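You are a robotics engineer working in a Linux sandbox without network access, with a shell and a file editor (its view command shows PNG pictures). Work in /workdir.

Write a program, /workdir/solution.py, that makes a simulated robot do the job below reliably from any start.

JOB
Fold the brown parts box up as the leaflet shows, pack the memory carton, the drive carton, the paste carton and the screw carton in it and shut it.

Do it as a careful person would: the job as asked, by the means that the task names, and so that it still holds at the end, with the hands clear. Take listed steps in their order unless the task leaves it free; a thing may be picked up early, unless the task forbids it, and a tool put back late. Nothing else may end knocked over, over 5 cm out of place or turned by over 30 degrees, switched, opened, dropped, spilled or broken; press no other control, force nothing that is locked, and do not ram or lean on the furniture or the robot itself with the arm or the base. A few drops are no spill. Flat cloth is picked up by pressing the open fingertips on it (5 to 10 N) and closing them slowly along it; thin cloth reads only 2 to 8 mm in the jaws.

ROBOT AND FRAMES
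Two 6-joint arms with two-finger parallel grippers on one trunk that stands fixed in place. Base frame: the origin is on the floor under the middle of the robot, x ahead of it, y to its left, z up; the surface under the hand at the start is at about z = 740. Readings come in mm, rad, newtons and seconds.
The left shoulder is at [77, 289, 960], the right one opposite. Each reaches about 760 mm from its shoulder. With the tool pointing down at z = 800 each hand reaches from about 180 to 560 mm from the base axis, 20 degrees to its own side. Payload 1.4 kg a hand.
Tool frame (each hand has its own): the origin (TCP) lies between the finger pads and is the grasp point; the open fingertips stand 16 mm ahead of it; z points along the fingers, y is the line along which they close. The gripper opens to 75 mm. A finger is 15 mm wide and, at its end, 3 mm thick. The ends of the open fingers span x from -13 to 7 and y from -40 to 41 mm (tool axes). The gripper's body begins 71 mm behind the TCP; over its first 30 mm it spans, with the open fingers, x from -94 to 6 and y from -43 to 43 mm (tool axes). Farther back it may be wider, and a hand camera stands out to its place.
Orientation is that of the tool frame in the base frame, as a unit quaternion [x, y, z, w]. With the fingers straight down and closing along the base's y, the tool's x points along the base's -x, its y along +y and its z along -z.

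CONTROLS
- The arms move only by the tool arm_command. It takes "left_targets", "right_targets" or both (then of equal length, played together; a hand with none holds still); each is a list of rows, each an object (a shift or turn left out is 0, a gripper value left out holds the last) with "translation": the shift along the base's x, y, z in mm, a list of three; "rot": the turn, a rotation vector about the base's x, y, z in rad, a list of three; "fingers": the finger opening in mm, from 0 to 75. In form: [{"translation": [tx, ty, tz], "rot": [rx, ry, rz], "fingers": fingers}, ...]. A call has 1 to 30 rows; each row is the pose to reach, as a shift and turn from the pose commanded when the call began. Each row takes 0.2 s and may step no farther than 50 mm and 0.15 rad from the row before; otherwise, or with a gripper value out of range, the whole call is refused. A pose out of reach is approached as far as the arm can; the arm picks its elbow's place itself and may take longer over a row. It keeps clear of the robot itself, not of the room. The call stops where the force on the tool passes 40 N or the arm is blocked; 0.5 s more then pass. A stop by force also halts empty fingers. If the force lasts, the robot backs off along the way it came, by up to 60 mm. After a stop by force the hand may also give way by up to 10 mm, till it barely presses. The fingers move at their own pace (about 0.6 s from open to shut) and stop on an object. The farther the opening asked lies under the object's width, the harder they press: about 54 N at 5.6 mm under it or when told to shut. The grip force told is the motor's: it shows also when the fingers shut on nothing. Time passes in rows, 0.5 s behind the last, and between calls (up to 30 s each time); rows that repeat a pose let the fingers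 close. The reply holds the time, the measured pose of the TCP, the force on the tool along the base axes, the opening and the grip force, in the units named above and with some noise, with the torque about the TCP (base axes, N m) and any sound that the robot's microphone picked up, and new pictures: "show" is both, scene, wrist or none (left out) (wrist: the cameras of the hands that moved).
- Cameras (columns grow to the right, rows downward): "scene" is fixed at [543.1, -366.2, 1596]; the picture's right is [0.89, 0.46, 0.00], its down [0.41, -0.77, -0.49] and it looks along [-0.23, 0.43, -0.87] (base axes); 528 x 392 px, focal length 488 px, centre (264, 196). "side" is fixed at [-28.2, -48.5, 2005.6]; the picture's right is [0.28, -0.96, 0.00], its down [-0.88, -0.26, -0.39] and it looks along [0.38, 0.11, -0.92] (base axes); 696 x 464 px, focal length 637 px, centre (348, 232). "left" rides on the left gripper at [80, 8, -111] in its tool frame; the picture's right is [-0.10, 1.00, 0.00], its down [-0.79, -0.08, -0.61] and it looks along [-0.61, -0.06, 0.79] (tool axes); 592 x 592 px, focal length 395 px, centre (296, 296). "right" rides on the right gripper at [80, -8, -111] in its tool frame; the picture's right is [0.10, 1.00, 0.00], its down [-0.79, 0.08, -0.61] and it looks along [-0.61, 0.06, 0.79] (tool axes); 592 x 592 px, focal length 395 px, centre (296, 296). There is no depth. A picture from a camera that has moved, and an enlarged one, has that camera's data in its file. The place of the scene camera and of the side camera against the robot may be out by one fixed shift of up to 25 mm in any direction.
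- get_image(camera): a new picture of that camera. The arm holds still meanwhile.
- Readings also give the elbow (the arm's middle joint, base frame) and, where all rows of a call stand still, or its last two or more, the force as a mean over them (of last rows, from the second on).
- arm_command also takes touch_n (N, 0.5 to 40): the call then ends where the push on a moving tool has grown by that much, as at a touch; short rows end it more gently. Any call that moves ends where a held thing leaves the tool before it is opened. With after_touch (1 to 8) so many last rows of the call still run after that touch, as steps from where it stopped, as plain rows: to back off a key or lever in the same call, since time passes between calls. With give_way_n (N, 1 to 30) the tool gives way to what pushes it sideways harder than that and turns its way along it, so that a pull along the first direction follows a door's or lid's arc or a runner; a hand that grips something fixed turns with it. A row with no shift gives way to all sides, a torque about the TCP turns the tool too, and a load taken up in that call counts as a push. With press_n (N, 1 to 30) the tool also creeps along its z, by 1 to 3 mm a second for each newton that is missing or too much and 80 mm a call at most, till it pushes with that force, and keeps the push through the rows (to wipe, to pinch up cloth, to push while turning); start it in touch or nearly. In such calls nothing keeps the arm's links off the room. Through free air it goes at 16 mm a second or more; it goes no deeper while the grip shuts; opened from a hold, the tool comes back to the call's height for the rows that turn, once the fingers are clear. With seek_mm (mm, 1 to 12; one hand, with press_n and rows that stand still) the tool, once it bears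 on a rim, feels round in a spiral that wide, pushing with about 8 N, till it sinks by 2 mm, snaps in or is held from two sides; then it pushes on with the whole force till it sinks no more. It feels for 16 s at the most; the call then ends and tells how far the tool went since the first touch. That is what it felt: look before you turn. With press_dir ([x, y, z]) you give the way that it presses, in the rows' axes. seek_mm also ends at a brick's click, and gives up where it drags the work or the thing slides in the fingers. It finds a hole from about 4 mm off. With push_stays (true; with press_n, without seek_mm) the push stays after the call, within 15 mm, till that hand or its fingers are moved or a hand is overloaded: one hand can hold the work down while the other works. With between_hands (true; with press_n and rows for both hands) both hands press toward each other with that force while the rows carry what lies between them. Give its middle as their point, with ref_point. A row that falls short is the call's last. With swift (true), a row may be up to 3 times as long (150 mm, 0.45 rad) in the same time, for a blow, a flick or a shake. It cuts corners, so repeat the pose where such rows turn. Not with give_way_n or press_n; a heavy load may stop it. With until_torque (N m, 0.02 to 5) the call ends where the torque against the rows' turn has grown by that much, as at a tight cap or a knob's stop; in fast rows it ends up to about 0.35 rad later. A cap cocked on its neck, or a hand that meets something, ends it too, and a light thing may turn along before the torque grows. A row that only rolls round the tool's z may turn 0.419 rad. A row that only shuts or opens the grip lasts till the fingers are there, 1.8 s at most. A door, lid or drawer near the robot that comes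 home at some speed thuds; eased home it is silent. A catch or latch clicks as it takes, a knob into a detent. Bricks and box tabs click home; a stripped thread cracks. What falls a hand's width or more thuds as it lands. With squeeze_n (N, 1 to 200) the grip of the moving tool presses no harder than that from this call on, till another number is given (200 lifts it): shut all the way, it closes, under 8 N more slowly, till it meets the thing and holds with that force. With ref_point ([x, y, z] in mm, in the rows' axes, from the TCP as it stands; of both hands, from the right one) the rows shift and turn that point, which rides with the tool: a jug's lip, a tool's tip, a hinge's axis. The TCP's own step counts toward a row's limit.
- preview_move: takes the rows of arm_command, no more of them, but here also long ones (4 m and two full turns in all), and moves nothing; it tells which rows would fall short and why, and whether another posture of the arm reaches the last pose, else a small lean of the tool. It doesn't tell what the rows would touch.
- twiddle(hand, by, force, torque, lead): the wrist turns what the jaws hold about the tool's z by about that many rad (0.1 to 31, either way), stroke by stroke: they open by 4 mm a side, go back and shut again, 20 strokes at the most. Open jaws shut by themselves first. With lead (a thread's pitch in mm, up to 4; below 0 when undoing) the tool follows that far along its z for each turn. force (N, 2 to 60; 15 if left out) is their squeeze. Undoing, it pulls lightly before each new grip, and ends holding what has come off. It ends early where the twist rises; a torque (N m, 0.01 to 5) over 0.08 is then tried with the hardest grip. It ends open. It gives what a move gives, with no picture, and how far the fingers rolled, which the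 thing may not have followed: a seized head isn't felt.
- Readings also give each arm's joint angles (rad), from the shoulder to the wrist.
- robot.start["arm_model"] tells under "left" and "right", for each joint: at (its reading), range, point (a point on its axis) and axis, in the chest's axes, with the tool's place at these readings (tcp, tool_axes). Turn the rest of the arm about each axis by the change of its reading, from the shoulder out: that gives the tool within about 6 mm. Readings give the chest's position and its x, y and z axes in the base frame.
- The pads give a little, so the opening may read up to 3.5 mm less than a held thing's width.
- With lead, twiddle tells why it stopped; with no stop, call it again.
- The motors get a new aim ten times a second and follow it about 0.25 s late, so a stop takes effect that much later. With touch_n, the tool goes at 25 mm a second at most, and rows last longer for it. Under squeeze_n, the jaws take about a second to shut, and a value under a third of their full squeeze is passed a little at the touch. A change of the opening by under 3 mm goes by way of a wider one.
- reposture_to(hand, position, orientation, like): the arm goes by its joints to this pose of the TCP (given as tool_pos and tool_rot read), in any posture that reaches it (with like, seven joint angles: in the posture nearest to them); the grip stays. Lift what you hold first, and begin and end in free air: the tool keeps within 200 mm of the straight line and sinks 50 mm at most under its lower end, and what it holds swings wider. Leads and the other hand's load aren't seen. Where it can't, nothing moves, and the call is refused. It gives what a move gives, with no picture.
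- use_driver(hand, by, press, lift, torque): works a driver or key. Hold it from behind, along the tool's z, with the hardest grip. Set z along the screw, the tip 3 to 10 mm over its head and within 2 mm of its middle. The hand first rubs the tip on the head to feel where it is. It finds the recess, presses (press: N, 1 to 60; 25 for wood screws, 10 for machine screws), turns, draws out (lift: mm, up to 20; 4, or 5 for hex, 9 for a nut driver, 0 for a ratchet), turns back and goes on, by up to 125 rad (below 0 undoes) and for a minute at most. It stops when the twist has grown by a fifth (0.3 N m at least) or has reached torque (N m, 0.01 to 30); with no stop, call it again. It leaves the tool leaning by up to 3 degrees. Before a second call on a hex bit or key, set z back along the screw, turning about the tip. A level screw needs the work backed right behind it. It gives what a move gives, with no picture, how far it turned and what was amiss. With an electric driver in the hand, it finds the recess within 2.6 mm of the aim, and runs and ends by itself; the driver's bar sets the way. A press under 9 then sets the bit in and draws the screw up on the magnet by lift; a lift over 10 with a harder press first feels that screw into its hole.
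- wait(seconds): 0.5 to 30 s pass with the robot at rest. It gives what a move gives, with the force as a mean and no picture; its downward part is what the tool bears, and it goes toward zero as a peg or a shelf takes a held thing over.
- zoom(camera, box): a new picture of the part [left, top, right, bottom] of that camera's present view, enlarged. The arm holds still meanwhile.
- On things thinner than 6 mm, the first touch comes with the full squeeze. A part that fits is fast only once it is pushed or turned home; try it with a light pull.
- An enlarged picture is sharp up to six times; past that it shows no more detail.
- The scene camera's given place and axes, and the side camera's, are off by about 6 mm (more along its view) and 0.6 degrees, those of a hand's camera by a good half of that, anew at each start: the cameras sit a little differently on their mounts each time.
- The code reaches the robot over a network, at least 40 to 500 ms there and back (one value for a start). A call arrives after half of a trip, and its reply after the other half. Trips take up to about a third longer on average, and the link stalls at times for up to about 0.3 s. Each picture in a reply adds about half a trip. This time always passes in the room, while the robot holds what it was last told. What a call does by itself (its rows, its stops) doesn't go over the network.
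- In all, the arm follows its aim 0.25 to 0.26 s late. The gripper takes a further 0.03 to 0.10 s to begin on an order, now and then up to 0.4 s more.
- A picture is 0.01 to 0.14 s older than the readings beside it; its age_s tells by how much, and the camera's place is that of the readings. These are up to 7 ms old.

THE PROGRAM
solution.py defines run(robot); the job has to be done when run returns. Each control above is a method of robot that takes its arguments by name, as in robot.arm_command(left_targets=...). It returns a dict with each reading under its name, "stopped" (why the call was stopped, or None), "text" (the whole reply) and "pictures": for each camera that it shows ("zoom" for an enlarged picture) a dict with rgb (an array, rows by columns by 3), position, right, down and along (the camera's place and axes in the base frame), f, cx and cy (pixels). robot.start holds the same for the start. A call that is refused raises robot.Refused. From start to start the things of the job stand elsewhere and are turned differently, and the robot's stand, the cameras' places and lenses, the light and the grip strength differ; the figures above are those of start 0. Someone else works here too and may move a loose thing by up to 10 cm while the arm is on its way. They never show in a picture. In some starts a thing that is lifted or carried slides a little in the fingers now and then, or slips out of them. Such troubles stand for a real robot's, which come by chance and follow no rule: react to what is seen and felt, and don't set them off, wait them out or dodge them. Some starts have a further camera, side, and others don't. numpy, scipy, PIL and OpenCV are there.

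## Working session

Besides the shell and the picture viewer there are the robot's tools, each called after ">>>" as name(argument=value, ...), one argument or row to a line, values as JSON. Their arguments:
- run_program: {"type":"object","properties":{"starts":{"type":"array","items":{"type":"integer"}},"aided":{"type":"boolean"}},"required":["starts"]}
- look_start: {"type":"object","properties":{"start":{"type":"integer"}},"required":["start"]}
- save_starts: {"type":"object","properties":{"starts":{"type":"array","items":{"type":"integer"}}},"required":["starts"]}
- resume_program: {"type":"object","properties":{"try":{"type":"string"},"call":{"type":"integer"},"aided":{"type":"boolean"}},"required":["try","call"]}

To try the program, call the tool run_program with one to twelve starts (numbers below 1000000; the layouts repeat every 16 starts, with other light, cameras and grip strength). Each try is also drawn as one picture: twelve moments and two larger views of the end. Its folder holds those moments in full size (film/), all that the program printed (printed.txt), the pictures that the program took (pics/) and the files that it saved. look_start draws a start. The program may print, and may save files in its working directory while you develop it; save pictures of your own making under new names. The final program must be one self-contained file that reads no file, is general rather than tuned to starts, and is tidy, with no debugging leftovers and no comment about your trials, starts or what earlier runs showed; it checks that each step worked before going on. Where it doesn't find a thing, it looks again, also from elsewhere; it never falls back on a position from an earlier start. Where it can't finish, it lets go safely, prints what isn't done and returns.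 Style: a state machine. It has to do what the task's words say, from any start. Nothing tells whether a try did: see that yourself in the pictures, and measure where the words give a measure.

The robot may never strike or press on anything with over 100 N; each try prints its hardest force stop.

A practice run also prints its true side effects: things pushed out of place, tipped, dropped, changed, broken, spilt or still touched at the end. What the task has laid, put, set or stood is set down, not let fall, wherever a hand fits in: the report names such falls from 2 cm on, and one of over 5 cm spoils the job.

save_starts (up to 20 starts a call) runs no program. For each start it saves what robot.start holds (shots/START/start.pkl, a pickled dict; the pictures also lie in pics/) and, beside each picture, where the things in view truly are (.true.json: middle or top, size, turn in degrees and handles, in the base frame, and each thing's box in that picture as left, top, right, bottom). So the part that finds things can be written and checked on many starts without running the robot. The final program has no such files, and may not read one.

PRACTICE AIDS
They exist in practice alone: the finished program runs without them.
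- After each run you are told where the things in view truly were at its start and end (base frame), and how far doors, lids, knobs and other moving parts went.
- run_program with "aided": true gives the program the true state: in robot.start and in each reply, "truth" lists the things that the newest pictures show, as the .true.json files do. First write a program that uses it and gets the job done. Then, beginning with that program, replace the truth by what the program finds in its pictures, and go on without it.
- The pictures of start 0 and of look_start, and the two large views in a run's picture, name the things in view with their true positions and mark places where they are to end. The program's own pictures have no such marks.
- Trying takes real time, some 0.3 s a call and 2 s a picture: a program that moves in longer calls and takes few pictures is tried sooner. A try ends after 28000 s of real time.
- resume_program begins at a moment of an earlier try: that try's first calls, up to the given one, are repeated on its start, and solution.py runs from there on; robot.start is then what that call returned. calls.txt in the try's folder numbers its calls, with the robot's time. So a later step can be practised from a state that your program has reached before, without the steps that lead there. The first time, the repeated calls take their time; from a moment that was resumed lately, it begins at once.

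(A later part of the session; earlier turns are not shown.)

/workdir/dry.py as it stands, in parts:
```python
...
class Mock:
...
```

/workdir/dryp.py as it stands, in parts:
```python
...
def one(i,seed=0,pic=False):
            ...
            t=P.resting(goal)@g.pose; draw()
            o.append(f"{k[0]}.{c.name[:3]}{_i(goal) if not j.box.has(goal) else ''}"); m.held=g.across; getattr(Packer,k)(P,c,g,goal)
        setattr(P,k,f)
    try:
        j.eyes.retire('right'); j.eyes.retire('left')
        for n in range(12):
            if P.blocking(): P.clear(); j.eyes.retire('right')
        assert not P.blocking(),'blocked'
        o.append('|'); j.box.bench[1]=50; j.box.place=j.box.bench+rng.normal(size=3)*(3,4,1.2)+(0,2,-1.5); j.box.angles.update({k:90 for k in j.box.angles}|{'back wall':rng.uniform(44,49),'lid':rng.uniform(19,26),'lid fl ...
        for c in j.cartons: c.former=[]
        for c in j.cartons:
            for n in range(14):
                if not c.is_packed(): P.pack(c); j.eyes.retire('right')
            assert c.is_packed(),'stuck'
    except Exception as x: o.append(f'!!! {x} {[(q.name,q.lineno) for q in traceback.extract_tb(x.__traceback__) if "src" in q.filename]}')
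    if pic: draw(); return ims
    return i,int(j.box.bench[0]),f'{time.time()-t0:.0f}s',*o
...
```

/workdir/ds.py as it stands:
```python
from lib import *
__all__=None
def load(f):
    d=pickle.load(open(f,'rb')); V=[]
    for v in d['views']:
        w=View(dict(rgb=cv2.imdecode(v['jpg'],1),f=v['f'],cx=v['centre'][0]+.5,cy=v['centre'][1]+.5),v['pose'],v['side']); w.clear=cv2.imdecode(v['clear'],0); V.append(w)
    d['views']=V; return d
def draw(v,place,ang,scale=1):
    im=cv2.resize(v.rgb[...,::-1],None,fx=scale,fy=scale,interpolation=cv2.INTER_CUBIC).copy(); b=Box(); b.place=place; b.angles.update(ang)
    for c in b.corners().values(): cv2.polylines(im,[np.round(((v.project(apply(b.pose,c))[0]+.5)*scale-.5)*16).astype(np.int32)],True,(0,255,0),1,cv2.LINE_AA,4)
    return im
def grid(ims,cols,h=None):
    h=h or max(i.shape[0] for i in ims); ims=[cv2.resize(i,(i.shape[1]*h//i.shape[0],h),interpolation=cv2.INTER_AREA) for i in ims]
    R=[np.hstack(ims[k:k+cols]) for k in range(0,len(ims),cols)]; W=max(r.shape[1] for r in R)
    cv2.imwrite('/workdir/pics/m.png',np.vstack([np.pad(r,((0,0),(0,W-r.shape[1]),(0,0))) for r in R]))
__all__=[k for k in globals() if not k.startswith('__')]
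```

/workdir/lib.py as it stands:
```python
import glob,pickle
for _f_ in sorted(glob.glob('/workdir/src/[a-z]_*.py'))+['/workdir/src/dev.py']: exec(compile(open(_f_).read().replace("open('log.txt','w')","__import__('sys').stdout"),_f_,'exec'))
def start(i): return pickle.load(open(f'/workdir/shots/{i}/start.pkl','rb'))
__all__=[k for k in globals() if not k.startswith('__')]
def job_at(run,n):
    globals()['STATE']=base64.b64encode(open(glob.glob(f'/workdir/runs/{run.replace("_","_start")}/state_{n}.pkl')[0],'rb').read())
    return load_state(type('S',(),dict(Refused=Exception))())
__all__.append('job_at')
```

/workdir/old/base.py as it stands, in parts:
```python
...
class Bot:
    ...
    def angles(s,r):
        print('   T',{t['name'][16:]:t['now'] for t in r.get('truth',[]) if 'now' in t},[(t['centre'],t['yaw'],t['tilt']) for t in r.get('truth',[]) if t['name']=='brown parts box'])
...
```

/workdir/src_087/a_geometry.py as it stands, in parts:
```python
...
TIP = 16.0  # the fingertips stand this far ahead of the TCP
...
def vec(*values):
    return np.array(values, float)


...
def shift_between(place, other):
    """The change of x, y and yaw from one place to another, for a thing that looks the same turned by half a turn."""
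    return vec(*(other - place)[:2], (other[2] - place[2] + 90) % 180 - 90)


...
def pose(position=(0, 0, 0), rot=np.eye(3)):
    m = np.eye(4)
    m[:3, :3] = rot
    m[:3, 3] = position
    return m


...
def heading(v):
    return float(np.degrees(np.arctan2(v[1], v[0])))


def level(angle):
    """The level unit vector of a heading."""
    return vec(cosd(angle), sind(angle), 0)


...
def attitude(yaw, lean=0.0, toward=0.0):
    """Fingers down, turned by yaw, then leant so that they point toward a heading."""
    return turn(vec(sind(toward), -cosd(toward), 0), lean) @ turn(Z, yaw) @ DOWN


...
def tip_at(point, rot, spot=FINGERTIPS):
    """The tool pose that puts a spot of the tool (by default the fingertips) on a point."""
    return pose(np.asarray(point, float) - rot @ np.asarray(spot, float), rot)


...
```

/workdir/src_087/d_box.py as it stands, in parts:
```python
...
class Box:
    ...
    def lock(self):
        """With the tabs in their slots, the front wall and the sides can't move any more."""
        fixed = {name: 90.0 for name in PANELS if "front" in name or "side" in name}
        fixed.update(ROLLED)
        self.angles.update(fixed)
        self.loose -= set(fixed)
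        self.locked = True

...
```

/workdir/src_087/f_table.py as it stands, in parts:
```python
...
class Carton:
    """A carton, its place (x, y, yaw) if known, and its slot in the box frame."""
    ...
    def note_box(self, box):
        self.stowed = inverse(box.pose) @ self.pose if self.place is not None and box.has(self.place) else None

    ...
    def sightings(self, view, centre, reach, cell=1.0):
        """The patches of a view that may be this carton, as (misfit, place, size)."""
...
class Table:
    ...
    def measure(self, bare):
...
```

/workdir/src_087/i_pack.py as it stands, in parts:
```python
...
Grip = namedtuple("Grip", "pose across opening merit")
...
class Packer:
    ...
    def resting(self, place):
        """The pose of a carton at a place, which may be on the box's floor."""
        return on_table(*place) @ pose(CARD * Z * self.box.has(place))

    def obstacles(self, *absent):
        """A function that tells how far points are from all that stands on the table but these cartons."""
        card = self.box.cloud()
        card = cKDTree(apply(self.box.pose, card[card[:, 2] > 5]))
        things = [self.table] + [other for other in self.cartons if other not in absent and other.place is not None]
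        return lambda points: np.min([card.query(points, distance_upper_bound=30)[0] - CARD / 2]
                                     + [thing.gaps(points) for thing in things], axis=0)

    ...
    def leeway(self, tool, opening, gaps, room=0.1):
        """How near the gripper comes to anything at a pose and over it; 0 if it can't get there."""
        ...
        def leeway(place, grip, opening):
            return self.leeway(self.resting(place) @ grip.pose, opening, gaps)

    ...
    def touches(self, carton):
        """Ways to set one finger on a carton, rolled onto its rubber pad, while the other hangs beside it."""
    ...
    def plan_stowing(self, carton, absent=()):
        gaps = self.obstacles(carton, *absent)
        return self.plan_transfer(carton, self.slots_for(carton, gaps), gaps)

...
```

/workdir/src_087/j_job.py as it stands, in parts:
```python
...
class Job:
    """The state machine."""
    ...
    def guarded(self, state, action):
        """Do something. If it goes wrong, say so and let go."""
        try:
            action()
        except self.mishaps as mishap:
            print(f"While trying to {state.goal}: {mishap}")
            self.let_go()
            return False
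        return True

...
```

```bash
cd /workdir && cat src/a_geometry.py; sed -n 1,140p src/c_view.py; cat lay.py
```

```text
"""Fold the brown parts box, pack the four cartons in it and shut it.

Job is the state machine; its states follow the leaflet. Folder and Packer do the work with the hands,
Eyes checks each step by fitting a model of the box to pictures, and Rig talks to the robot.

Lengths are in mm and angles in degrees, except joint angles and rotation vectors (rad).
A pose is a 4 x 4 matrix. "World" is the base frame with the table top at z = TABLE_Z.
"""
import math
import re
from collections import deque, namedtuple
from contextlib import contextmanager, suppress
from copy import copy
from functools import lru_cache, partial
from itertools import combinations, islice, product

import cv2
import numpy as np
from scipy.spatial import cKDTree
from scipy.spatial.transform import Rotation

TABLE_Z = 740.0
TIP = 16.0  # the fingertips stand this far ahead of the TCP
FINGERTIPS = (0.0, 0.0, TIP)
FULL_GRIP = 200
HANDS = ("left", "right")
OTHER = {"left": "right", "right": "left"}
X, Y, Z = np.eye(3)
DOWN = np.diag([-1.0, 1.0, -1.0])


class Trouble(Exception):
    """A step could not be done or did not have its effect."""


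# ---------------------------------------------------------------- geometry

def vec(*values):
    return np.array(values, float)


def unit(v):
    v = np.asarray(v, float)
    return v / (np.linalg.norm(v, axis=-1, keepdims=True) + 1e-12)


def sind(angle):
    return np.sin(np.radians(angle))


def cosd(angle):
    return np.cos(np.radians(angle))


def shift_between(place, other):
    """The change of x, y and yaw from one place to another, for a thing that looks the same turned by half a turn."""
    return vec(*(other - place)[:2], (other[2] - place[2] + 90) % 180 - 90)


def from_rotvec(v):
    return cv2.Rodrigues(np.array(v, float))[0]


def to_rotvec(rot):
    return Rotation.from_matrix(rot).as_rotvec()


def angle_of(m):
    return math.degrees(math.acos(max(-1.0, min(1.0, (np.trace(m[:3, :3]) - 1) / 2))))


def turn(axis, angle):
    return from_rotvec(unit(axis) * np.radians(angle))


def pose(position=(0, 0, 0), rot=np.eye(3)):
    m = np.eye(4)
    m[:3, :3] = rot
    m[:3, 3] = position
    return m


def inverse(m):
    return pose(-m[:3, :3].T @ m[:3, 3], m[:3, :3].T)


def apply(m, points):
    return np.asarray(points, float) @ m[:3, :3].T + m[:3, 3]


def about(point, rot):
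    """The pose that turns space by rot about a point."""
    point = np.asarray(point, float)
    return pose(point - rot @ point, rot)


def nudge(six):
    """A pose from a shift and a rotation vector in degrees."""
    return pose(six[:3], from_rotvec(np.radians(six[3:6])))


def six_of(m):
    return np.r_[m[:3, 3], np.degrees(cv2.Rodrigues(m[:3, :3])[0].ravel())]


def on_table(x, y, yaw):
    return pose((x, y, TABLE_Z), turn(Z, yaw))


def heading(v):
    return float(np.degrees(np.arctan2(v[1], v[0])))


def level(angle):
    """The level unit vector of a heading."""
    return vec(cosd(angle), sind(angle), 0)


def blend(a, b, share):
    rot = from_rotvec(share * to_rotvec(b[:3, :3] @ a[:3, :3].T)) @ a[:3, :3]
    return pose(a[:3, 3] + share * (b[:3, 3] - a[:3, 3]), rot)


def attitude(yaw, lean=0.0, toward=0.0):
    """Fingers down, turned by yaw, then leant so that they point toward a heading."""
    return turn(vec(sind(toward), -cosd(toward), 0), lean) @ turn(Z, yaw) @ DOWN


def astride(outward, camera, lean=0.0, inward=0.0):
    """Fingers that close along the heading outward, with the camera to its left (1) or right (-1).

    They point toward the camera's side by lean, and against the heading by inward.
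    """
    return turn(level(outward + 90), inward) @ attitude(outward - 90 * camera, lean, outward + 90 * camera)


def tip_at(point, rot, spot=FINGERTIPS):
    """The tool pose that puts a spot of the tool (by default the fingertips) on a point."""
    return pose(np.asarray(point, float) - rot @ np.asarray(spot, float), rot)


def block(xs, ys, zs):
    return np.array([(x, y, z) for x in xs for y in ys for z in zs], float)


def first(candidates):
    return next(filter(None, candidates), None)


def jacobian(function, x, step=0.01):
    value = function(x)
    return value, np.array([(function(x + step * e) - value) / step for e in np.eye(len(x))]).T


# ---------------------------------------------------------------- pictures

def camera_pose(picture):
    axes = np.c_[picture["right"], picture["down"], picture["along"]]
    return pose(picture["position"], Rotation.from_matrix(axes).as_matrix())


def gripper_solids(width):
    """Convex pieces of a gripper in its tool frame; the last two are its motor and its camera."""
    sections = ((16, -5, 3), (-8, -28, 7), (-36, -56, 18), (-48, -94, 23), (-62, -94, 23))
    solids = []
    for sign in (-1, 1):
        rings = [block((back, 6.5), (sign * width / 2, sign * (width / 2 + thick)), (z,))
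                 for z, back, thick in sections]
        solids += [np.r_[a, b] for a, b in zip(rings, rings[1:])]
    reach = max(43, width / 2 + 23)
    return solids + [block((-94, 6), (-reach, reach), (-66, -57)), block((-94, 6), (-43, 43), (-82, -62)),
                     block((-74, -15), (-29, 29), (-185, -82)), block((-15, 100), (-20, 20), (-130, -100))]


class View:
    """A picture with the true pose of its camera."""

    def __init__(self, picture, where, side=None):
        self.rgb = picture["rgb"]
        self.pose = where
        self.side = side
        self.f = picture["f"]
        self.centre = vec(picture["cx"], picture["cy"]) - 0.5
        self.smooth = cv2.GaussianBlur(self.rgb.astype(np.float32), (0, 0), 0.7)
        red, _, blue = cv2.split(self.smooth)
        self.brown = (red - blue) / (red + blue + 20)
        self.clear = np.ones(self.rgb.shape[:2], np.uint8)

    def project(self, points):
        """Pixels and depths of world points."""
        return self.project_local(apply(inverse(self.pose), points))

    def project_local(self, points):
        depth = points[..., 2]
        return self.centre + self.f * points[..., :2] / np.maximum(depth, 5.0)[..., None], depth

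    def on_level(self, pixels, z):
        """The world points at height z that these pixels show."""
        pixels = (np.asarray(pixels, float) - self.centre) / self.f
        rays = np.concatenate([pixels, np.ones_like(pixels[..., :1])], -1) @ self.pose[:3, :3].T
        return self.pose[:3, 3] + rays * ((z - self.pose[2, 3]) / np.minimum(rays[..., 2:], -1e-3))

    def hide_robot(self, arms):
        """Mark the pixels that the arms cover."""
        for side, arm in arms.items():
            own, tool = side == self.side, arm.actual
            solids = [apply(tool, solid) for solid in gripper_solids(arm.width)]
            if own:
                solids = solids[:-2]
            else:
                joints = arm.skeleton(arm.joints(tool))[0]
                ball = block((-32, 32), (-32, 32), (-32, 32))
                solids += [np.r_[a + ball, b + ball] for a, b in zip(joints, joints[1:])]
            for solid in solids:
                pixels, depth = self.project(solid)
                if (depth > 15).sum() > 2:
                    hull = cv2.convexHull(np.clip(pixels[depth > 15], -9000, 9000).astype(np.int32))
                    cv2.fillConvexPoly(self.clear, hull, 0)
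                    rim = (4 if own else 8) * self.f / max(depth.mean(), 100)
                    cv2.polylines(self.clear, [hull], True, 0, int(rim) + 1)

    @staticmethod
    def sample(image, pixels, border=cv2.BORDER_REPLICATE):
        grid = np.asarray(pixels, np.float32)
        flat = grid.reshape(len(grid), -1, 2)
        values = cv2.remap(image, flat[..., 0], flat[..., 1], cv2.INTER_LINEAR, borderMode=border)
        return values.reshape(grid.shape[:-1] + image.shape[2:])

    def shows(self, points):
        pixels, depth = self.project(points)
        return (depth > 25) & (self.sample(self.clear, pixels, cv2.BORDER_CONSTANT) > 0)

    def from_above(self, image, xs, ys, z):
        """An image laid out on a level grid (rows along y), and where the grid is in view."""
        grid = np.stack([*np.meshgrid(xs, ys), np.full((len(ys), len(xs)), z)], -1)
        return self.sample(image, self.project(grid)[0]), self.shows(grid)


from lib import *
import json
ims=[]
for i in range(16):
    s=start(i); T={}
    for f in glob.glob(f'shots/{i}/pics/*.true.json'):
        for t in json.load(open(f))['things']:
            if 'centre' in t and 'moves' not in t: T[t['name']]=t
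    print(i,*[f"{k.split()[-1][:3] if 'carton' not in k else k[:3]}({t['centre'][0]:.0f},{t['centre'][1]:.0f}"+(f",{t['yaw']:.0f})" if 'box' in k else ')') for k,t in sorted(T.items()) if 'thumb' not in k])
    out=None
    for c in ('scene','right','left'):
        p=s['pictures'][c]; v=View(p,camera_pose(p),c if c!='scene' else None); v.hide_robot({h:Arm(h,s) for h in HANDS})
        im,ok=v.from_above(v.rgb,np.arange(180,800,2.5),np.arange(-380,620,2.5),740)
        if out is None: out=im*ok[...,None]; have=ok
        else: out[ok&~have]=im[ok&~have]; have=have|ok
    o=np.ascontiguousarray(out.transpose(1,0,2)[::-1,::-1,::-1])
    for x in (300,400,500,600): cv2.line(o,(0,int((800-x)/2.5)),(400,int((800-x)/2.5)),(0,160,0))
    cv2.line(o,(248,0),(248,300),(0,160,0)); cv2.putText(o,str(i),(3,14),0,.5,(0,255,255)); ims.append(o)
cv2.imwrite('pics/m.png',np.vstack([np.hstack(ims[k:k+4]) for k in range(0,16,4)]))
```

```bash
cd /workdir && cat > reach.py <<'E'
from dry import *
m=Mock(); m.worst={}; m.start=start(4); j=Job(m); P=j.packer; a=P.arm
gaps=lambda p: np.full(len(p),99.)
def far(c,swing,grips):
    best=0,None
    for r in range(720,450,-5):
        c.place=vec(*(a.base+r*level(20))[:2],20+swing)
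        for g in grips(c):
            if P.leeway(c.pose@g.pose,g.opening,gaps)>2.5: return f"{r}/{np.degrees(np.arccos(-g.pose[2,2])):.0f}"
def wide(skews):
    def f(c):
        L,W,H=c.size
        return [Grip(tip_at(11.5*Z-back*level(yaw),attitude(yaw+sk,lean,yaw+sk),(0,0,TIP-5)),ac,ac+18,0) for yaw in (0,180,90,-90) for ac,other in [(L,W) if yaw%180 else (W,L)] if ac<50 for lean in (35,41,47,52,57,62) for back in (other/2-12,) for sk in skews]
    return f
for c in j.cartons:
    print(c.name)
    for name,G in (('holds',P.holds),('wide',wide((0,))),('skew20',wide((0,20,-20))),('touch',lambda c:list(P.touches(c)))):
        print('  ',name,*[far(c,s,G) for s in (-90,-75,-60,-45,-30,-15,0,15,30,45,60,75)])
L=pickle.load(open('layouts.pkl','rb'))
for i in range(16):
    o=[]
    for c in j.cartons:
        t=L[i][c.name]; d=vec(*t['centre'])-a.base; r=np.hypot(*d[:2])
        if r>540: o.append(f"{c.name[:5]} {r:.0f} s{(t['yaw']-heading(d)+90)%180-90:.0f}")
    print(i,*o)
E
python3 reach.py
```

```text
memory carton
   holds 520/0 540/35 575/35 605/35 625/35 635/35 640/35 635/35 625/35 605/35 575/35 540/35
   wide 505/35 540/35 590/41 625/41 655/41 675/41 680/41 675/41 655/41 625/41 590/41 540/35
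   skew20 550/41 595/41 630/41 655/41 675/41 680/41 680/41 680/41 675/41 655/41 630/41 595/41
   touch 685/48 690/48 695/48 705/48 705/48 705/48 705/48 705/48 705/48 705/48 695/48 685/48
drive carton
   holds 520/0 540/35 575/35 605/35 625/35 635/35 640/35 635/35 625/35 605/35 575/35 540/35
   wide 505/35 545/41 585/41 625/41 650/41 665/41 670/41 665/41 650/41 625/41 585/41 545/41
   skew20 550/41 595/41 625/41 650/41 665/41 670/41 670/41 670/41 665/41 650/41 625/41 595/41
   touch 690/48 690/48 695/48 695/48 700/48 700/48 700/48 700/48 695/48 695/48 695/48 690/48
paste carton
   holds 520/0 540/35 575/35 605/35 625/35 635/35 640/35 635/35 625/35 605/35 575/35 540/35
   wide 505/35 540/35 590/41 625/41 655/41 670/41 675/41 670/41 655/41 625/41 590/41 540/35
   skew20 550/41 595/41 630/41 655/41 670/41 675/41 675/41 675/41 670/41 655/41 630/41 595/41
   touch 685/48 690/48 690/48 700/48 705/48 705/48 705/48 705/48 700/48 700/48 700/48 685/48
screw carton
   holds 630/35 625/35 615/35 595/35 615/35 625/35 630/35 625/35 615/35 595/35 615/35 625/35
   wide 660/41 655/41 640/41 620/41 645/41 660/41 665/41 660/41 645/41 620/41 640/41 655/41
   skew20 660/41 660/41 655/41 650/41 660/41 665/41 665/41 665/41 660/41 650/41 655/41 660/41
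   touch 685/48 685/48 690/48 690/48 690/48 690/48 690/48 690/48 690/48 690/48 690/48 690/48
0 screw 589 s20
1 memor 586 s-78
2
3 drive 622 s18
4 drive 564 s85
5 memor 621 s-54
6 memor 598 s65 paste 672 s-32 screw 657 s-2
7 paste 630 s-31 screw 547 s41
8 screw 548 s54
9
10 paste 602 s-38
11 drive 592 s52 screw 632 s-55
12
13
14 paste 630 s4 screw 544 s-34
15 screw 664 s22
```

```bash
cd /workdir && time python3 dryp.py "[0]"; grep -h -A3 " drag " runs/079*/log.txt runs/08[1-6]*/log.txt | grep -v "tip(" | head -70
```

```text
0 0 395 6s | t.mem t.mem t.mem t.mem t.mem t.mem t.mem t.mem t.mem t.mem t.mem t.mem t.mem t.mem !!! stuck []
0 1 395 6s t.scr | d.mem t.mem t.mem t.mem t.mem t.mem t.mem t.mem t.mem t.mem t.mem t.mem t.mem t.mem !!! stuck []
0 2 395 6s | t.mem t.mem t.mem t.mem t.mem t.mem t.mem t.mem t.mem t.mem t.mem t.mem t.mem t.mem !!! stuck []
0 3 436 6s | t.mem t.mem t.mem t.mem t.mem t.mem t.mem t.mem t.mem t.mem t.mem t.mem t.mem t.mem !!! stuck []
0 4 395 4s t.mem | t.mem t.mem t.mem t.mem t.mem t.mem t.mem t.mem t.mem t.mem t.mem t.mem t.mem t.mem !!! stuck []
0 5 424 1s t.pas | d.mem t.mem t.dri t.pas t.scr
0 6 426 12s d.mem | t.mem t.mem t.mem t.mem t.mem t.mem t.mem t.mem t.mem t.mem t.mem t.mem t.mem t.mem !!! stuck []
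0 7 436 4s t.mem d.pas t.dri | t.mem t.mem t.mem t.mem t.mem t.mem t.mem t.mem t.mem t.mem t.mem t.mem t.mem t.mem !!! stuck []
0 8 395 1s t.mem t.scr | t.mem t.dri t.pas t.scr
0 9 395 5s t.pas t.dri t.mem | t.mem t.dri t.dri t.dri t.dri t.dri t.dri t.pas t.scr
0 10 395 209s t.dri t.mem t.pas t.scr | t.pas t.scr t.scr t.pas d.pas t.scr t.scr d.pas d.pas t.scr t.scr t.pas d.pas t.pas !!! stuck []
0 11 436 7s | t.mem t.mem t.mem t.mem t.mem t.mem t.mem t.mem t.mem t.mem t.mem t.mem t.mem t.mem !!! stuck []
0 12 395 1s t.scr t.mem | t.mem t.dri t.pas t.scr
0 13 395 6s t.dri | t.mem t.mem t.mem t.mem t.mem t.mem t.mem t.mem t.mem t.mem t.mem t.mem t.mem t.mem !!! stuck []
0 14 395 5s | t.mem t.mem t.mem t.mem t.mem t.mem t.mem t.mem t.mem t.mem t.mem t.mem t.mem t.mem !!! stuck []
0 15 436 8s t.pas | t.mem t.mem t.mem t.mem t.mem t.mem t.mem t.mem t.mem t.mem t.mem t.mem t.mem t.mem !!! stuck []
[0 0 0 0 0 0 3 0 0 0 0 0 1 0 0 5 5 0 1 1]
 c#586 drag screw to (451,-130,12) y44 l36
 #588 T RS=89 RF=90 FW=90 WT=80 LID=20 FL=58 LW=97 (438,50,741,-2,0)
 c#588 screw (696,-168,9)  true (702,-162,750,10,0)
real	4m45.750s
user	4m43.186s
sys	0m1.049s
```

```bash
cd /workdir && grep -h "find the cartons ->" runs/08[3-6]*/log.txt | cut -c1-170; cat dry.py | head -40
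```

```text
#463 898s find the cartons -> [393.   64.5   0.2] LS=90 RS=90 LF=90 RF=90 LB=90 RB=91 FW=90 WT=81 IW=98 BW=43 LID=12 FL=60 LW=97 RW=97 q0.34 t1 WT~93 IW~86
#457 864s find the cartons -> [394.6  53.2   0.3] LS=90 RS=90 LF=90 RF=90 LB=91 RB=90 FW=90 WT=81 IW=98 BW=38 LID=3 FL=58 LW=98 RW=98 q0.35 t1 @~(-1,3,1)
"""dry run of the folding moves on a kinematic mock: reach errors and small arm gaps"""
from lib import *
import sys,traceback,os
GAPS=int(os.environ.get('GAPS',0)); ERR=pickle.load(open('errors.pkl','rb'))
class Mock:
    Refused=Exception; rig=None; n=0; tag=''; worst={}
    def reply(s,**kw):
        r={'clock':0,'stopped':None,'text':'clock'}; s.n+=1; s.sq=kw.get('squeeze_n',getattr(s,'sq',0))
        P={h:[(pose(a.commanded[:3,3]+t['translation'],from_rotvec(t['rot'])@a.commanded[:3,:3]),t['fingers']) for t in kw.get(h+'_targets',[])] or [(a.commanded,a.opening)] for h,a in s.rig.arms.items()}
        n=max(map(len,P.values())); W=s.worst.setdefault(s.tag,[(999,),9,999,0])
        for k in (list(range(0,n,2))+[n-1])*GAPS:
            S=[]
            for h,a in s.rig.arms.items():
                p,w=P[h][min(k,len(P[h])-1)]; S.append(_solids(a,a.joints(p),w)); W[1]=min(W[1],round(a.room(a.true_pose(a.joints(p))),3)); W[2]=min(W[2],round(min(v[:,2].min() for q,v in S[-1].items() if q[0]!='f')-740))
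            W[0]=min(W[0],_gap(*S))
        W[3]+=n
        for h in HANDS:
            c,w=P[h][-1]; r.update({h+'_tool_pos':c[:3,3],h+'_tool_rot':Rotation.from_matrix(c[:3,:3]).as_quat(),h+'_force':[0,0,0],h+'_grip_width':w+(10 if kw.get('squeeze_n')==14 else s.held if s.sq==25 else 0),h+'_grip_force':0,h+'_joint angles':[0]*7})
        return r
    arm_command=zoom=wait=get_image=reply
def go(place,seed):
    m=Mock(); m.worst={}; m.start=start(4); rig=m.rig=Rig(m); box=Box(); eyes=Eyes(rig,box,None,[]); eyes.confirm_box=lambda s:0; f=Folder(rig,box,eyes); box.place=vec(*place)
    if seed is not None:
        for h,a in rig.arms.items(): a.errors=ERR[seed][h]
    def do(tag,act,**ang):
        m.tag=tag
        try: act(); eyes.retire('right'); eyes.retire('left')
        except Trouble as e: print(place,seed,tag,str(e)[-16:],[x.lineno for x in traceback.extract_tb(e.__traceback__) if 'fold' in x.filename]); eyes.retire('right'); eyes.retire('left')
        box.angles.update({k.replace('_',' '):v for k,v in ang.items()})
    do('start',lambda:0); box.place=vec(504,292,-20); box.bench=vec(*place); do('slide',f.bring_to_bench); do('turn',f.bring_to_bench); box.place=vec(*place[:2],20); do('turn2',f.bring_to_bench); box.place=vec(*place)
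    for n in ('wall top','left side','right side'): do('pry '+n,lambda:f.pry(n),**{n:10})
    for n in ('left side','right side'): box.angles[n]=0; do('repry '+n,lambda:f.raise_panel(n),**{n:10})
    for n in ('left side','right side'): do(n,lambda:f.raise_panel(n),**{n:80})
    for n in ('left back ear','right back ear','left front ear','right front ear'): do(n,lambda:f.fold_ear(n),**{n:90})
    do('FW',f.raise_front_wall,front_wall=27); do('roll',f.roll_front_wall,front_wall=90,wall_top=81,inner_wall=98)
    box.bench=vec(place[0],place[1]-100,0); do('carry',f.carry)
    for n in ('left lid wing','right lid wing','lid flap'): do('pry '+n,lambda:f.pry(n),**{n:10})
    do('BW',f.raise_back_wall,back_wall=41)
    for n in ('left lid wing','right lid wing','lid flap'): box.angles[n]=0; do('repry '+n,lambda:f.raise_panel(n),**{n:10})
    for n in ('left lid wing','right lid wing','lid flap'): do(n,lambda:f.raise_panel(n),**{n:58 if 'flap' in n else 96})
```

```bash
cd /workdir && grep -H "stand the box.* ->\|pack the .* ->" runs/08[3-6]*/log.txt | sed 's/LS=.*IW=98//' | cut -c6-150; cat > sens.py <<'E'
from dry import *
from lib import _i
m=Mock(); m.worst={}; m.start=start(4); j=Job(m); P=j.packer; tb=j.table; tb.edge=250; tb.measure(np.ones((len(tb.YS),len(tb.XS)),np.uint8))
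for bx in (395,436):
  for bw,lid in ((30,0),(34,3),(38,3),(40,6),(43,12),(46,19)):
    j.box.bench=vec(bx,50,0); j.box.place=vec(bx,53,0); j.box.angles.update({k:90 for k in j.box.angles}|{'tipped':0,'back wall':bw,'lid':lid,'lid flap':60,'left lid wing':97,'right lid wing':99}); j.box.lock(); o=[]
    for c in j.cartons: c.place=c.stowed=None
    for c in j.cartons:
        c.place=vec(450,-120,20); mv=P.plan_stowing(c)
        if not mv: o.append('FAIL'); c.place=None; continue
        g=P.obstacles(c); o.append(f"{c.name[:3]} lw{P.leeway(P.resting(mv.goal)@mv.grip.pose,mv.grip.across+7,g):.1f} l{np.degrees(np.arccos(-mv.grip.pose[2,2])):.0f}"); c.place=mv.goal; c.note_box(j.box)
    print(bx,bw,lid,*o)
E
python3 sens.py
```

```text
083_start96/log.txt:#434 841s stand the box on its floor -> [393.4  65.6   1. ]  BW=33 LID=9 FL=56 LW=97 RW=98 q0.33 t3 WT~93 IW~86 BW~39 LID~1
083_start96/log.txt:#481 927s pack the memory carton -> [394.2  64.4   0.1]  BW=45 LID=9 FL=61 LW=96 RW=98 q0.34 t1 WT~93 IW~86
083_start96/log.txt:#499 957s pack the drive carton -> [394.   64.6   0.1]  BW=45 LID=9 FL=61 LW=96 RW=98 q0.34 t1 WT~93 IW~86
083_start96/log.txt:#517 986s pack the paste carton -> [393.8  64.8   0.1]  BW=45 LID=9 FL=61 LW=96 RW=98 q0.34 t1 WT~93 IW~86
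083_start96/log.txt:#535 1015s pack the screw carton -> [394.4  64.3   0. ]  BW=45 LID=9 FL=61 LW=96 RW=98 q0.34 t1 WT~93 IW~86
084_start96/log.txt:#440 843s stand the box on its floor -> [395.2  52.5   0.2]  BW=38 LID=3 FL=58 LW=98 RW=98 q0.35 t3 
085_start96/log.txt:#443 0s stand the box on its floor -> [395.2  52.7   0.3]  BW=38 LID=3 FL=58 LW=97 RW=98 q0.35 t1 
085_start96/log.txt:#475 892s pack the memory carton -> [395.   53.    0.3]  BW=38 LID=3 FL=58 LW=98 RW=98 q0.35 t1 @~(-1,3,1)
085_start96/log.txt:#493 922s pack the drive carton -> [395.   53.    0.3]  BW=38 LID=3 FL=58 LW=98 RW=98 q0.35 t1 @~(-1,3,1)
085_start96/log.txt:#511 951s pack the paste carton -> [395.3  52.9   0.1]  BW=38 LID=3 FL=58 LW=98 RW=98 q0.35 t1 
085_start96/log.txt:#529 980s pack the screw carton -> [395.7  53.1   0.2]  BW=38 LID=3 FL=58 LW=98 RW=98 q0.35 t1 @~(0,3,1)
086_start96/log.txt:#454 870s stand the box on its floor -> [393.4  51.2  -0.3]  BW=34 LID=6 FL=49 LW=97 RW=98 q0.34 t3 BW~39 LID~0
395 30 0 mem lw10.1 l20 dri lw3.8 l10 pas lw4.8 l10 scr lw8.1 l10
395 34 3 mem lw10.1 l20 dri lw3.8 l10 pas lw4.8 l10 scr lw8.1 l10
395 38 3 mem lw10.1 l20 dri lw3.8 l10 pas lw4.8 l10 scr lw8.1 l10
395 40 6 mem lw10.1 l20 dri lw3.7 l20 pas lw4.8 l10 scr lw8.1 l10
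395 43 12 mem lw10.1 l20 dri lw3.7 l20 pas lw4.8 l10 scr lw8.1 l10
395 46 19 mem lw10.1 l20 dri lw3.4 l28 pas lw4.8 l10 scr lw8.1 l10
436 30 0 mem lw10.1 l20 dri lw3.8 l10 pas lw4.8 l10 scr lw6.9 l20
436 34 3 mem lw10.1 l20 dri lw3.8 l10 pas lw4.8 l10 scr lw6.9 l20
436 38 3 mem lw10.1 l20 dri lw3.8 l10 pas lw4.8 l10 scr lw6.9 l20
436 40 6 mem lw10.1 l20 dri lw3.7 l20 pas lw4.8 l10 scr lw6.9 l20
436 43 12 mem lw10.1 l20 dri lw3.7 l20 pas lw4.8 l10 scr lw6.9 l20
436 46 19 mem lw10.1 l20 dri lw3.4 l28 pas lw4.8 l10 scr lw6.9 l20
```

```bash
cd /workdir && sed -i "s/'back wall':rng.uniform(44,49),'lid':rng.uniform(19,26)/'tipped':0,'back wall':rng.uniform(33,42),'lid':rng.uniform(0,8)/" dryp.py && time python3 dryp.py "[0]"
```

```text
0 0 395 1s | t.mem t.dri t.pas t.scr
0 1 395 2s t.scr | d.mem t.mem t.dri t.pas t.scr
0 2 395 2s | t.mem t.dri t.pas t.scr t.scr
0 3 436 2s | t.mem t.dri d.pas t.pas t.scr t.scr
0 4 395 2s t.mem | t.mem d.dri t.dri t.pas t.scr
0 5 424 3s t.pas | t.scr d.mem t.mem t.dri t.pas t.scr
0 6 426 2s d.mem | t.mem t.dri d.pas t.pas d.scr t.scr
0 7 436 2s t.mem d.pas t.dri | t.mem t.dri t.pas t.scr
0 8 395 2s t.mem t.scr | t.mem t.dri t.pas t.scr
0 9 395 3s t.pas t.dri t.mem | t.mem t.dri t.pas d.scr t.scr
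0 10 395 3s t.dri t.mem t.pas t.scr | t.mem t.mem t.dri t.pas t.scr
0 11 436 2s | t.mem d.dri t.dri t.pas d.scr t.scr
0 12 395 2s t.scr t.mem | t.mem t.dri t.pas t.scr
0 13 395 2s t.dri | t.mem t.dri t.pas t.scr
0 14 395 3s | t.mem t.dri d.pas t.pas t.scr t.scr
0 15 436 2s t.pas | t.mem t.dri t.pas d.scr t.scr
[0 0 0 0 1 2 8 3 1 1]
real	0m35.419s
user	0m35.212s
sys	0m0.251s
```

```bash
cd /workdir && cat runs/07[4-9]*/log.txt runs/08*/log.txt runs/08*/printed.txt 2>/dev/null | grep "^While" | sed 's/While trying to //' | sed 's/memory\|drive\|paste\|screw/X/g; s/\[.*//' | sort | uniq -c | sort -rn; sed -n 357,371p runs/088_start137/calls.txt | tr '\n' ';'; cat ed.py; cat tcar.py | head -30
```

```text
     22 pack the X carton: the X carton isn't where it was put
     15 pack the X carton: there is no way to get at the X carton
      8 pack the X carton: the fingers missed the X carton
      5 clear room for folding: the fingers missed the X carton
      4 pack the X carton: the X carton isn't where it was
      4 fold in the right front ear: the right hand can't reach 
      3 roll in the inner wall: a move of the right hand was cut short
      3 raise the back wall: the box can't be made out
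      2 pack the X carton: a move of the right hand was cut short
      2 crease the back wall: a move of the right hand was cut short
      2 clear room for folding: the X carton isn't where it was put
      2 clear room for folding: the X carton isn't where it was
      1 stand the box on its floor: a move of the right hand was cut short
      1 raise the left side: a move of the left hand was cut short
      1 pack the X carton: the fingers came down on something by the X carton
      1 loosen the left lid wing: a move of the left hand was cut short
      1 crease the back wall: the box can't be made out
      1 crease the back wall: a move of the left and right hand was cut short
      1 clear room for folding: the load left the fingers
357 718.2 s zoom;358 721.2 s arm_command;359 721.4 s get_image;360 722.8 s arm_command;361 725.4 s arm_command;362 726.4 s arm_command;363 727.3 s arm_command;364 728.3 s arm_command;365 729.3 s arm_command;366 731.7 s arm_command;367 733.1 s arm_command;368 734.1 s reposture_to;369 736.9 s arm_command;370 737.9 s reposture_to;371 738.1 s get_image;def sub(f,a,b,n=1):
    p='/workdir/'+(f if '/' in f else 'src/'+[x for x in __import__('os').listdir('/workdir/src') if x.startswith(f)][0]); s=open(p).read()
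    assert s.count(a)>=1,('missing',f,a[:60]); assert n==0 or s.count(a)==n,('count',s.count(a),a[:60])
    open(p,'w').write(s.replace(a,b))
def cut(f,a,z,b):
    """replace from a up to (not including) z"""
    p='/workdir/'+(f if '/' in f else 'src/'+[x for x in __import__('os').listdir('/workdir/src') if x.startswith(f)][0]); s=open(p).read()
    assert s.count(a)==1,('count',s.count(a),a[:60]); i=s.index(a); k=s.index(z,i+len(a)) if z else len(s)
    open(p,'w').write(s[:i]+b+s[k:])
from ds import *
import sys,re
J={'memory carton':("green", (76, 38, 18)),"drive carton":("blue", (60, 36, 18)),"paste carton":("orange", (72, 26, 20)),"screw carton":("white", (46, 34, 20))}
for r in sorted(glob.glob('runs/'+sys.argv[1])):
    o=[]
    for f in sorted(glob.glob(r+'/d_*_carton.pkl')):
        d=load(f); c=Carton(d['name'],*J[d['name']],None); t=d['truth'].get(d['name']); v=d['views'][0]
        if not t or t['centre'][2]>751: continue
        ok=c.find([v],d['centre'],d['reach']); ray=vec(*t['centre'])-v.pose[:3,3]; h=unit(ray[:2]); tilt=np.degrees(np.arctan2(np.linalg.norm(ray[:2]),-ray[2]))
        e=(c.place[:2]-t['centre'][:2]) if ok else None
        if d['reach']<100 or not ok: o.append(f"{f[-14:-11]}{d['name'][0]} t{tilt:.0f} "+(f"{e@h:.0f},{np.cross(h,e):.0f}" if ok else 'NONE'))
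    if o: print(r[5:],' | '.join(o))
```

```bash
cd /workdir && grep -n "def cloud" -A12 src/d_box.py; grep -n "^CLOUD\|^FACE\|^EDGE_POINTS\|^PANEL_POINTS\|^GRID" src/d_box.py; cat ds.py; ls runs/07[4-9]*/d_*_table.pkl | wc -l; df -h /workdir | tail -1
```

```text
147:    def cloud(self):
148-        """Points all over the panels, in the box frame."""
149-        flat = block(np.arange(-135, 136, 3), np.arange(-174, 295, 3), (CARD / 2,))
150-        return np.concatenate([apply(panel, flat[on_panel(name, flat)])
151-                               for name, panel in panel_poses(self.angles).items()])
152-
153-    def has(self, place):
154-        """Whether a place on the table is on the box's floor."""
155-        return bool(on_panel("floor", apply(inverse(self.pose), (*place[:2], TABLE_Z))))
156-
157-    def is_at_bench(self, slack=1.0):
158-        return bool((np.abs(self.place - self.bench) < slack * vec(6, 9, 3)).all())
159-
68:EDGE_POINTS, EDGE_NORMALS = cut_edges()
from lib import *
__all__=None
def load(f):
    d=pickle.load(open(f,'rb')); V=[]
    for v in d['views']:
        w=View(dict(rgb=cv2.imdecode(v['jpg'],1),f=v['f'],cx=v['centre'][0]+.5,cy=v['centre'][1]+.5),v['pose'],v['side']); w.clear=cv2.imdecode(v['clear'],0); V.append(w)
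    d['views']=V; return d
def draw(v,place,ang,scale=1):
    im=cv2.resize(v.rgb[...,::-1],None,fx=scale,fy=scale,interpolation=cv2.INTER_CUBIC).copy(); b=Box(); b.place=place; b.angles.update(ang)
    for c in b.corners().values(): cv2.polylines(im,[np.round(((v.project(apply(b.pose,c))[0]+.5)*scale-.5)*16).astype(np.int32)],True,(0,255,0),1,cv2.LINE_AA,4)
    return im
def grid(ims,cols,h=None):
    h=h or max(i.shape[0] for i in ims); ims=[cv2.resize(i,(i.shape[1]*h//i.shape[0],h),interpolation=cv2.INTER_AREA) for i in ims]
    R=[np.hstack(ims[k:k+cols]) for k in range(0,len(ims),cols)]; W=max(r.shape[1] for r in R)
    cv2.imwrite('/workdir/pics/m.png',np.vstack([np.pad(r,((0,0),(0,W-r.shape[1]),(0,0))) for r in R]))
__all__=[k for k in globals() if not k.startswith('__')]
74
/dev/vda        252G   11G   71G  13% /
```

```bash
cd /workdir && cat > tph.py <<'E'
"""phantoms in stored surveys: places other than the best one with misfit<1.9, and how many views agree"""
from ds import *
from lib import _i
import sys
J={'memory carton':("green", (76, 38, 18)),"drive carton":("blue", (60, 36, 18)),"paste carton":("orange", (72, 26, 20)),"screw carton":("white", (46, 34, 20))}
R=[]
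for f in sorted(glob.glob('runs/07[5-9]*/d_*_table.pkl')+glob.glob('runs/08*/d_*_table.pkl'))[int(sys.argv[1])::2]:
    d=load(f)
    for n in J:
        c=Carton(n,*J[n],None); t=d['truth'].get(n)
        S=sorted(((m,k,p,s) for k,v in enumerate(d['views']) for m,p,s in c.sightings(v,d['centre'],d['reach']) if m<1.9),key=lambda s:s[0]); out=[]
        for m,k,p,s in S:
            if all(np.linalg.norm((p-o)[:2])>40 for o in out):
                out.append(p); N=len({k2 for m2,k2,p2,s2 in S if m2<1.6 and np.linalg.norm(shift_between(p,p2))<12 and (s==s2).all()}|{k})
                ok=t and np.linalg.norm(p[:2]-t['centre'][:2])<35
                R.append((f,n,m,p,N,ok))
pickle.dump(R,open(f'/tmp/ph{sys.argv[1]}.pkl','wb'))
E
(python3 tph.py 0 & python3 tph.py 1; wait); python3 - <<'E'
import pickle,numpy as np
R=sum((pickle.load(open(f'/tmp/ph{k}.pkl','rb')) for k in (0,1)),[])
T=[r for r in R if r[5]]; print(len(T),'true: views',np.bincount([r[4] for r in T]),'misfit pct',np.percentile([r[2] for r in T],(50,90,99,100)).round(2), 'single',[round(r[2],2) for r in T if r[4]==1])
for r in R:
    if not r[5]: print(r[0][5:-10],r[1][:5],round(r[2],2),r[3].round(),r[4],r[5])
E
```

```text
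272 true: views [  0  36 161  51  21   3] misfit pct [0.47 0.66 0.86 1.07] single [np.float64(0.53), np.float64(0.46), np.float64(0.51), np.float64(0.56), np.float64(0.71), np.float64(0.59), np.float64(0.54), np.float64(0.58), np.float64(0.3), np.float64(0.49), np.float64(0.38), np.float64(0.55), np.float64(0.59), np.float64(0.59), np.float64(1.03), np.float64(0.74), np.float64(0.34), np.float64(0.55), np.float64(0.56), np.float64(0.36), np.float64(0.57), np.float64(0.56), np.float64(1.07), np.float64(0.35), np.float64(0.49), np.float64(0.32), np.float64(0.5), np.float64(0.48), np.float64(0.56), np.float64(0.51), np.float64(0.69), np.float64(0.46), np.float64(0.59), np.float64(0.48), np.float64(0.38), np.float64(0.45)]
075_start84/d_0041 screw 1.71 [567. -75. 108.] 1 False
075_start84/d_0516 screw 1.72 [612. -38. 100.] 1 False
075_start85/d_0068 screw 1.57 [580.  97.  94.] 1 False
075_start85/d_0068 screw 1.82 [ 441. -122.  174.] 1 False
075_start87/d_0088 screw 1.78 [405.  74.  32.] 1 False
075_start88/d_0041 screw 1.71 [ 370. -107.   92.] 1 False
075_start90/d_0555 screw 1.77 [ 438. -102.   28.] 1 False
075_start91/d_0485 screw 1.85 [ 626. -182.   64.] 1 False
075_start93/d_0487 screw 1.65 [422. -91.   0.] 1 False
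078_start100/d_0041 screw 1.8 [568. -75. 108.] 1 False
078_start102/d_0499 paste 1.25 [ 318. -201.   92.] 1 False
078_start102/d_0499 screw 1.77 [ 421. -104.   42.] 1 False
078_start102/d_0609 paste 1.41 [ 318. -200.   92.] 1 False
078_start102/d_0609 screw 1.86 [393.  70.  87.] 1 False
078_start102/d_0661 paste 1.25 [ 318. -198.   92.] 1 False
078_start102/d_0713 paste 1.36 [ 318. -199.   92.] 1 False
078_start102/d_0765 paste 1.32 [ 317. -198.   90.] 1 False
078_start102/d_0765 screw 1.81 [393.  70.  87.] 1 False
078_start102/d_0817 paste 1.24 [ 318. -199.   92.] 1 False
078_start102/d_0817 screw 1.85 [481.  30. 174.] 1 False
078_start102/d_0817 screw 1.9 [392.  70.  87.] 1 False
078_start102/d_0869 paste 1.72 [ 318. -200.   92.] 1 False
078_start102/d_0869 screw 1.85 [393.  70.  87.] 1 False
078_start102/d_0921 paste 1.36 [ 317. -200.   93.] 1 False
078_start103/d_0068 screw 1.72 [400.  72.  32.] 1 False
078_start103/d_0068 screw 1.77 [ 516. -185.   99.] 1 False
078_start104/d_0041 screw 1.76 [ 370. -105.   92.] 1 False
078_start104/d_0520 screw 1.88 [ 369. -105.   92.] 1 False
078_start106/d_0041 screw 1.68 [398. -54.  30.] 1 False
078_start109/d_0487 screw 1.79 [419. -91.   0.] 1 False
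078_start99/d_0454 paste 1.22 [ 319. -234.   87.] 1 False
075_start84/d_0469 screw 1.74 [557. -69. 108.] 1 False
075_start85/d_0041 screw 1.5 [581.  97.  93.] 1 False
075_start85/d_0041 screw 1.81 [ 441. -122.  174.] 1 False
075_start88/d_0521 screw 1.74 [377. -98.  92.] 1 False
075_start90/d_0041 screw 1.75 [398. -54.  30.] 1 False
075_start91/d_0041 screw 1.84 [ 620. -175.   63.] 1 False
078_start100/d_0470 screw 1.78 [567. -76. 108.] 1 False
078_start102/d_0041 screw 1.54 [ 423. -103.   42.] 1 False
078_start102/d_0565 paste 1.22 [ 317. -199.   92.] 1 False
078_start102/d_0565 screw 1.84 [393.  69.  87.] 1 False
078_start102/d_0635 paste 1.32 [ 318. -199.   92.] 1 False
078_start102/d_0635 screw 1.74 [399.  87.  88.] 1 False
078_start102/d_0687 paste 1.26 [ 317. -200.   92.] 1 False
078_start102/d_0687 screw 1.89 [397.  76.  87.] 1 False
078_start102/d_0739 paste 1.44 [ 318. -201.   93.] 1 False
078_start102/d_0739 screw 1.89 [483.  31. 178.] 1 False
078_start102/d_0791 paste 1.46 [ 318. -199.   92.] 1 False
078_start102/d_0843 paste 1.25 [ 318. -200.   92.] 1 False
078_start102/d_0843 screw 1.72 [480.  30. 176.] 1 False
078_start102/d_0895 paste 1.53 [ 317. -201.   92.] 1 False
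078_start103/d_0041 screw 1.7 [400.  72.  32.] 1 False
078_start103/d_0554 screw 1.78 [ 546. -263.   92.] 1 False
078_start104/d_0092 screw 1.82 [ 530. -145.  106.] 1 False
078_start105/d_0041 screw 1.84 [388. -36.  93.] 1 False
078_start97/d_0041 screw 1.82 [503.  75.  75.] 1 False
078_start97/d_0041 screw 1.86 [ 376. -164.   98.] 1 False
078_start99/d_0041 paste 1.19 [ 320. -233.   87.] 1 False
078_start99/d_0041 screw 1.73 [555.  44.  87.] 1 False
078_start99/d_0499 paste 1.35 [ 320. -236.   88.] 1 False
```

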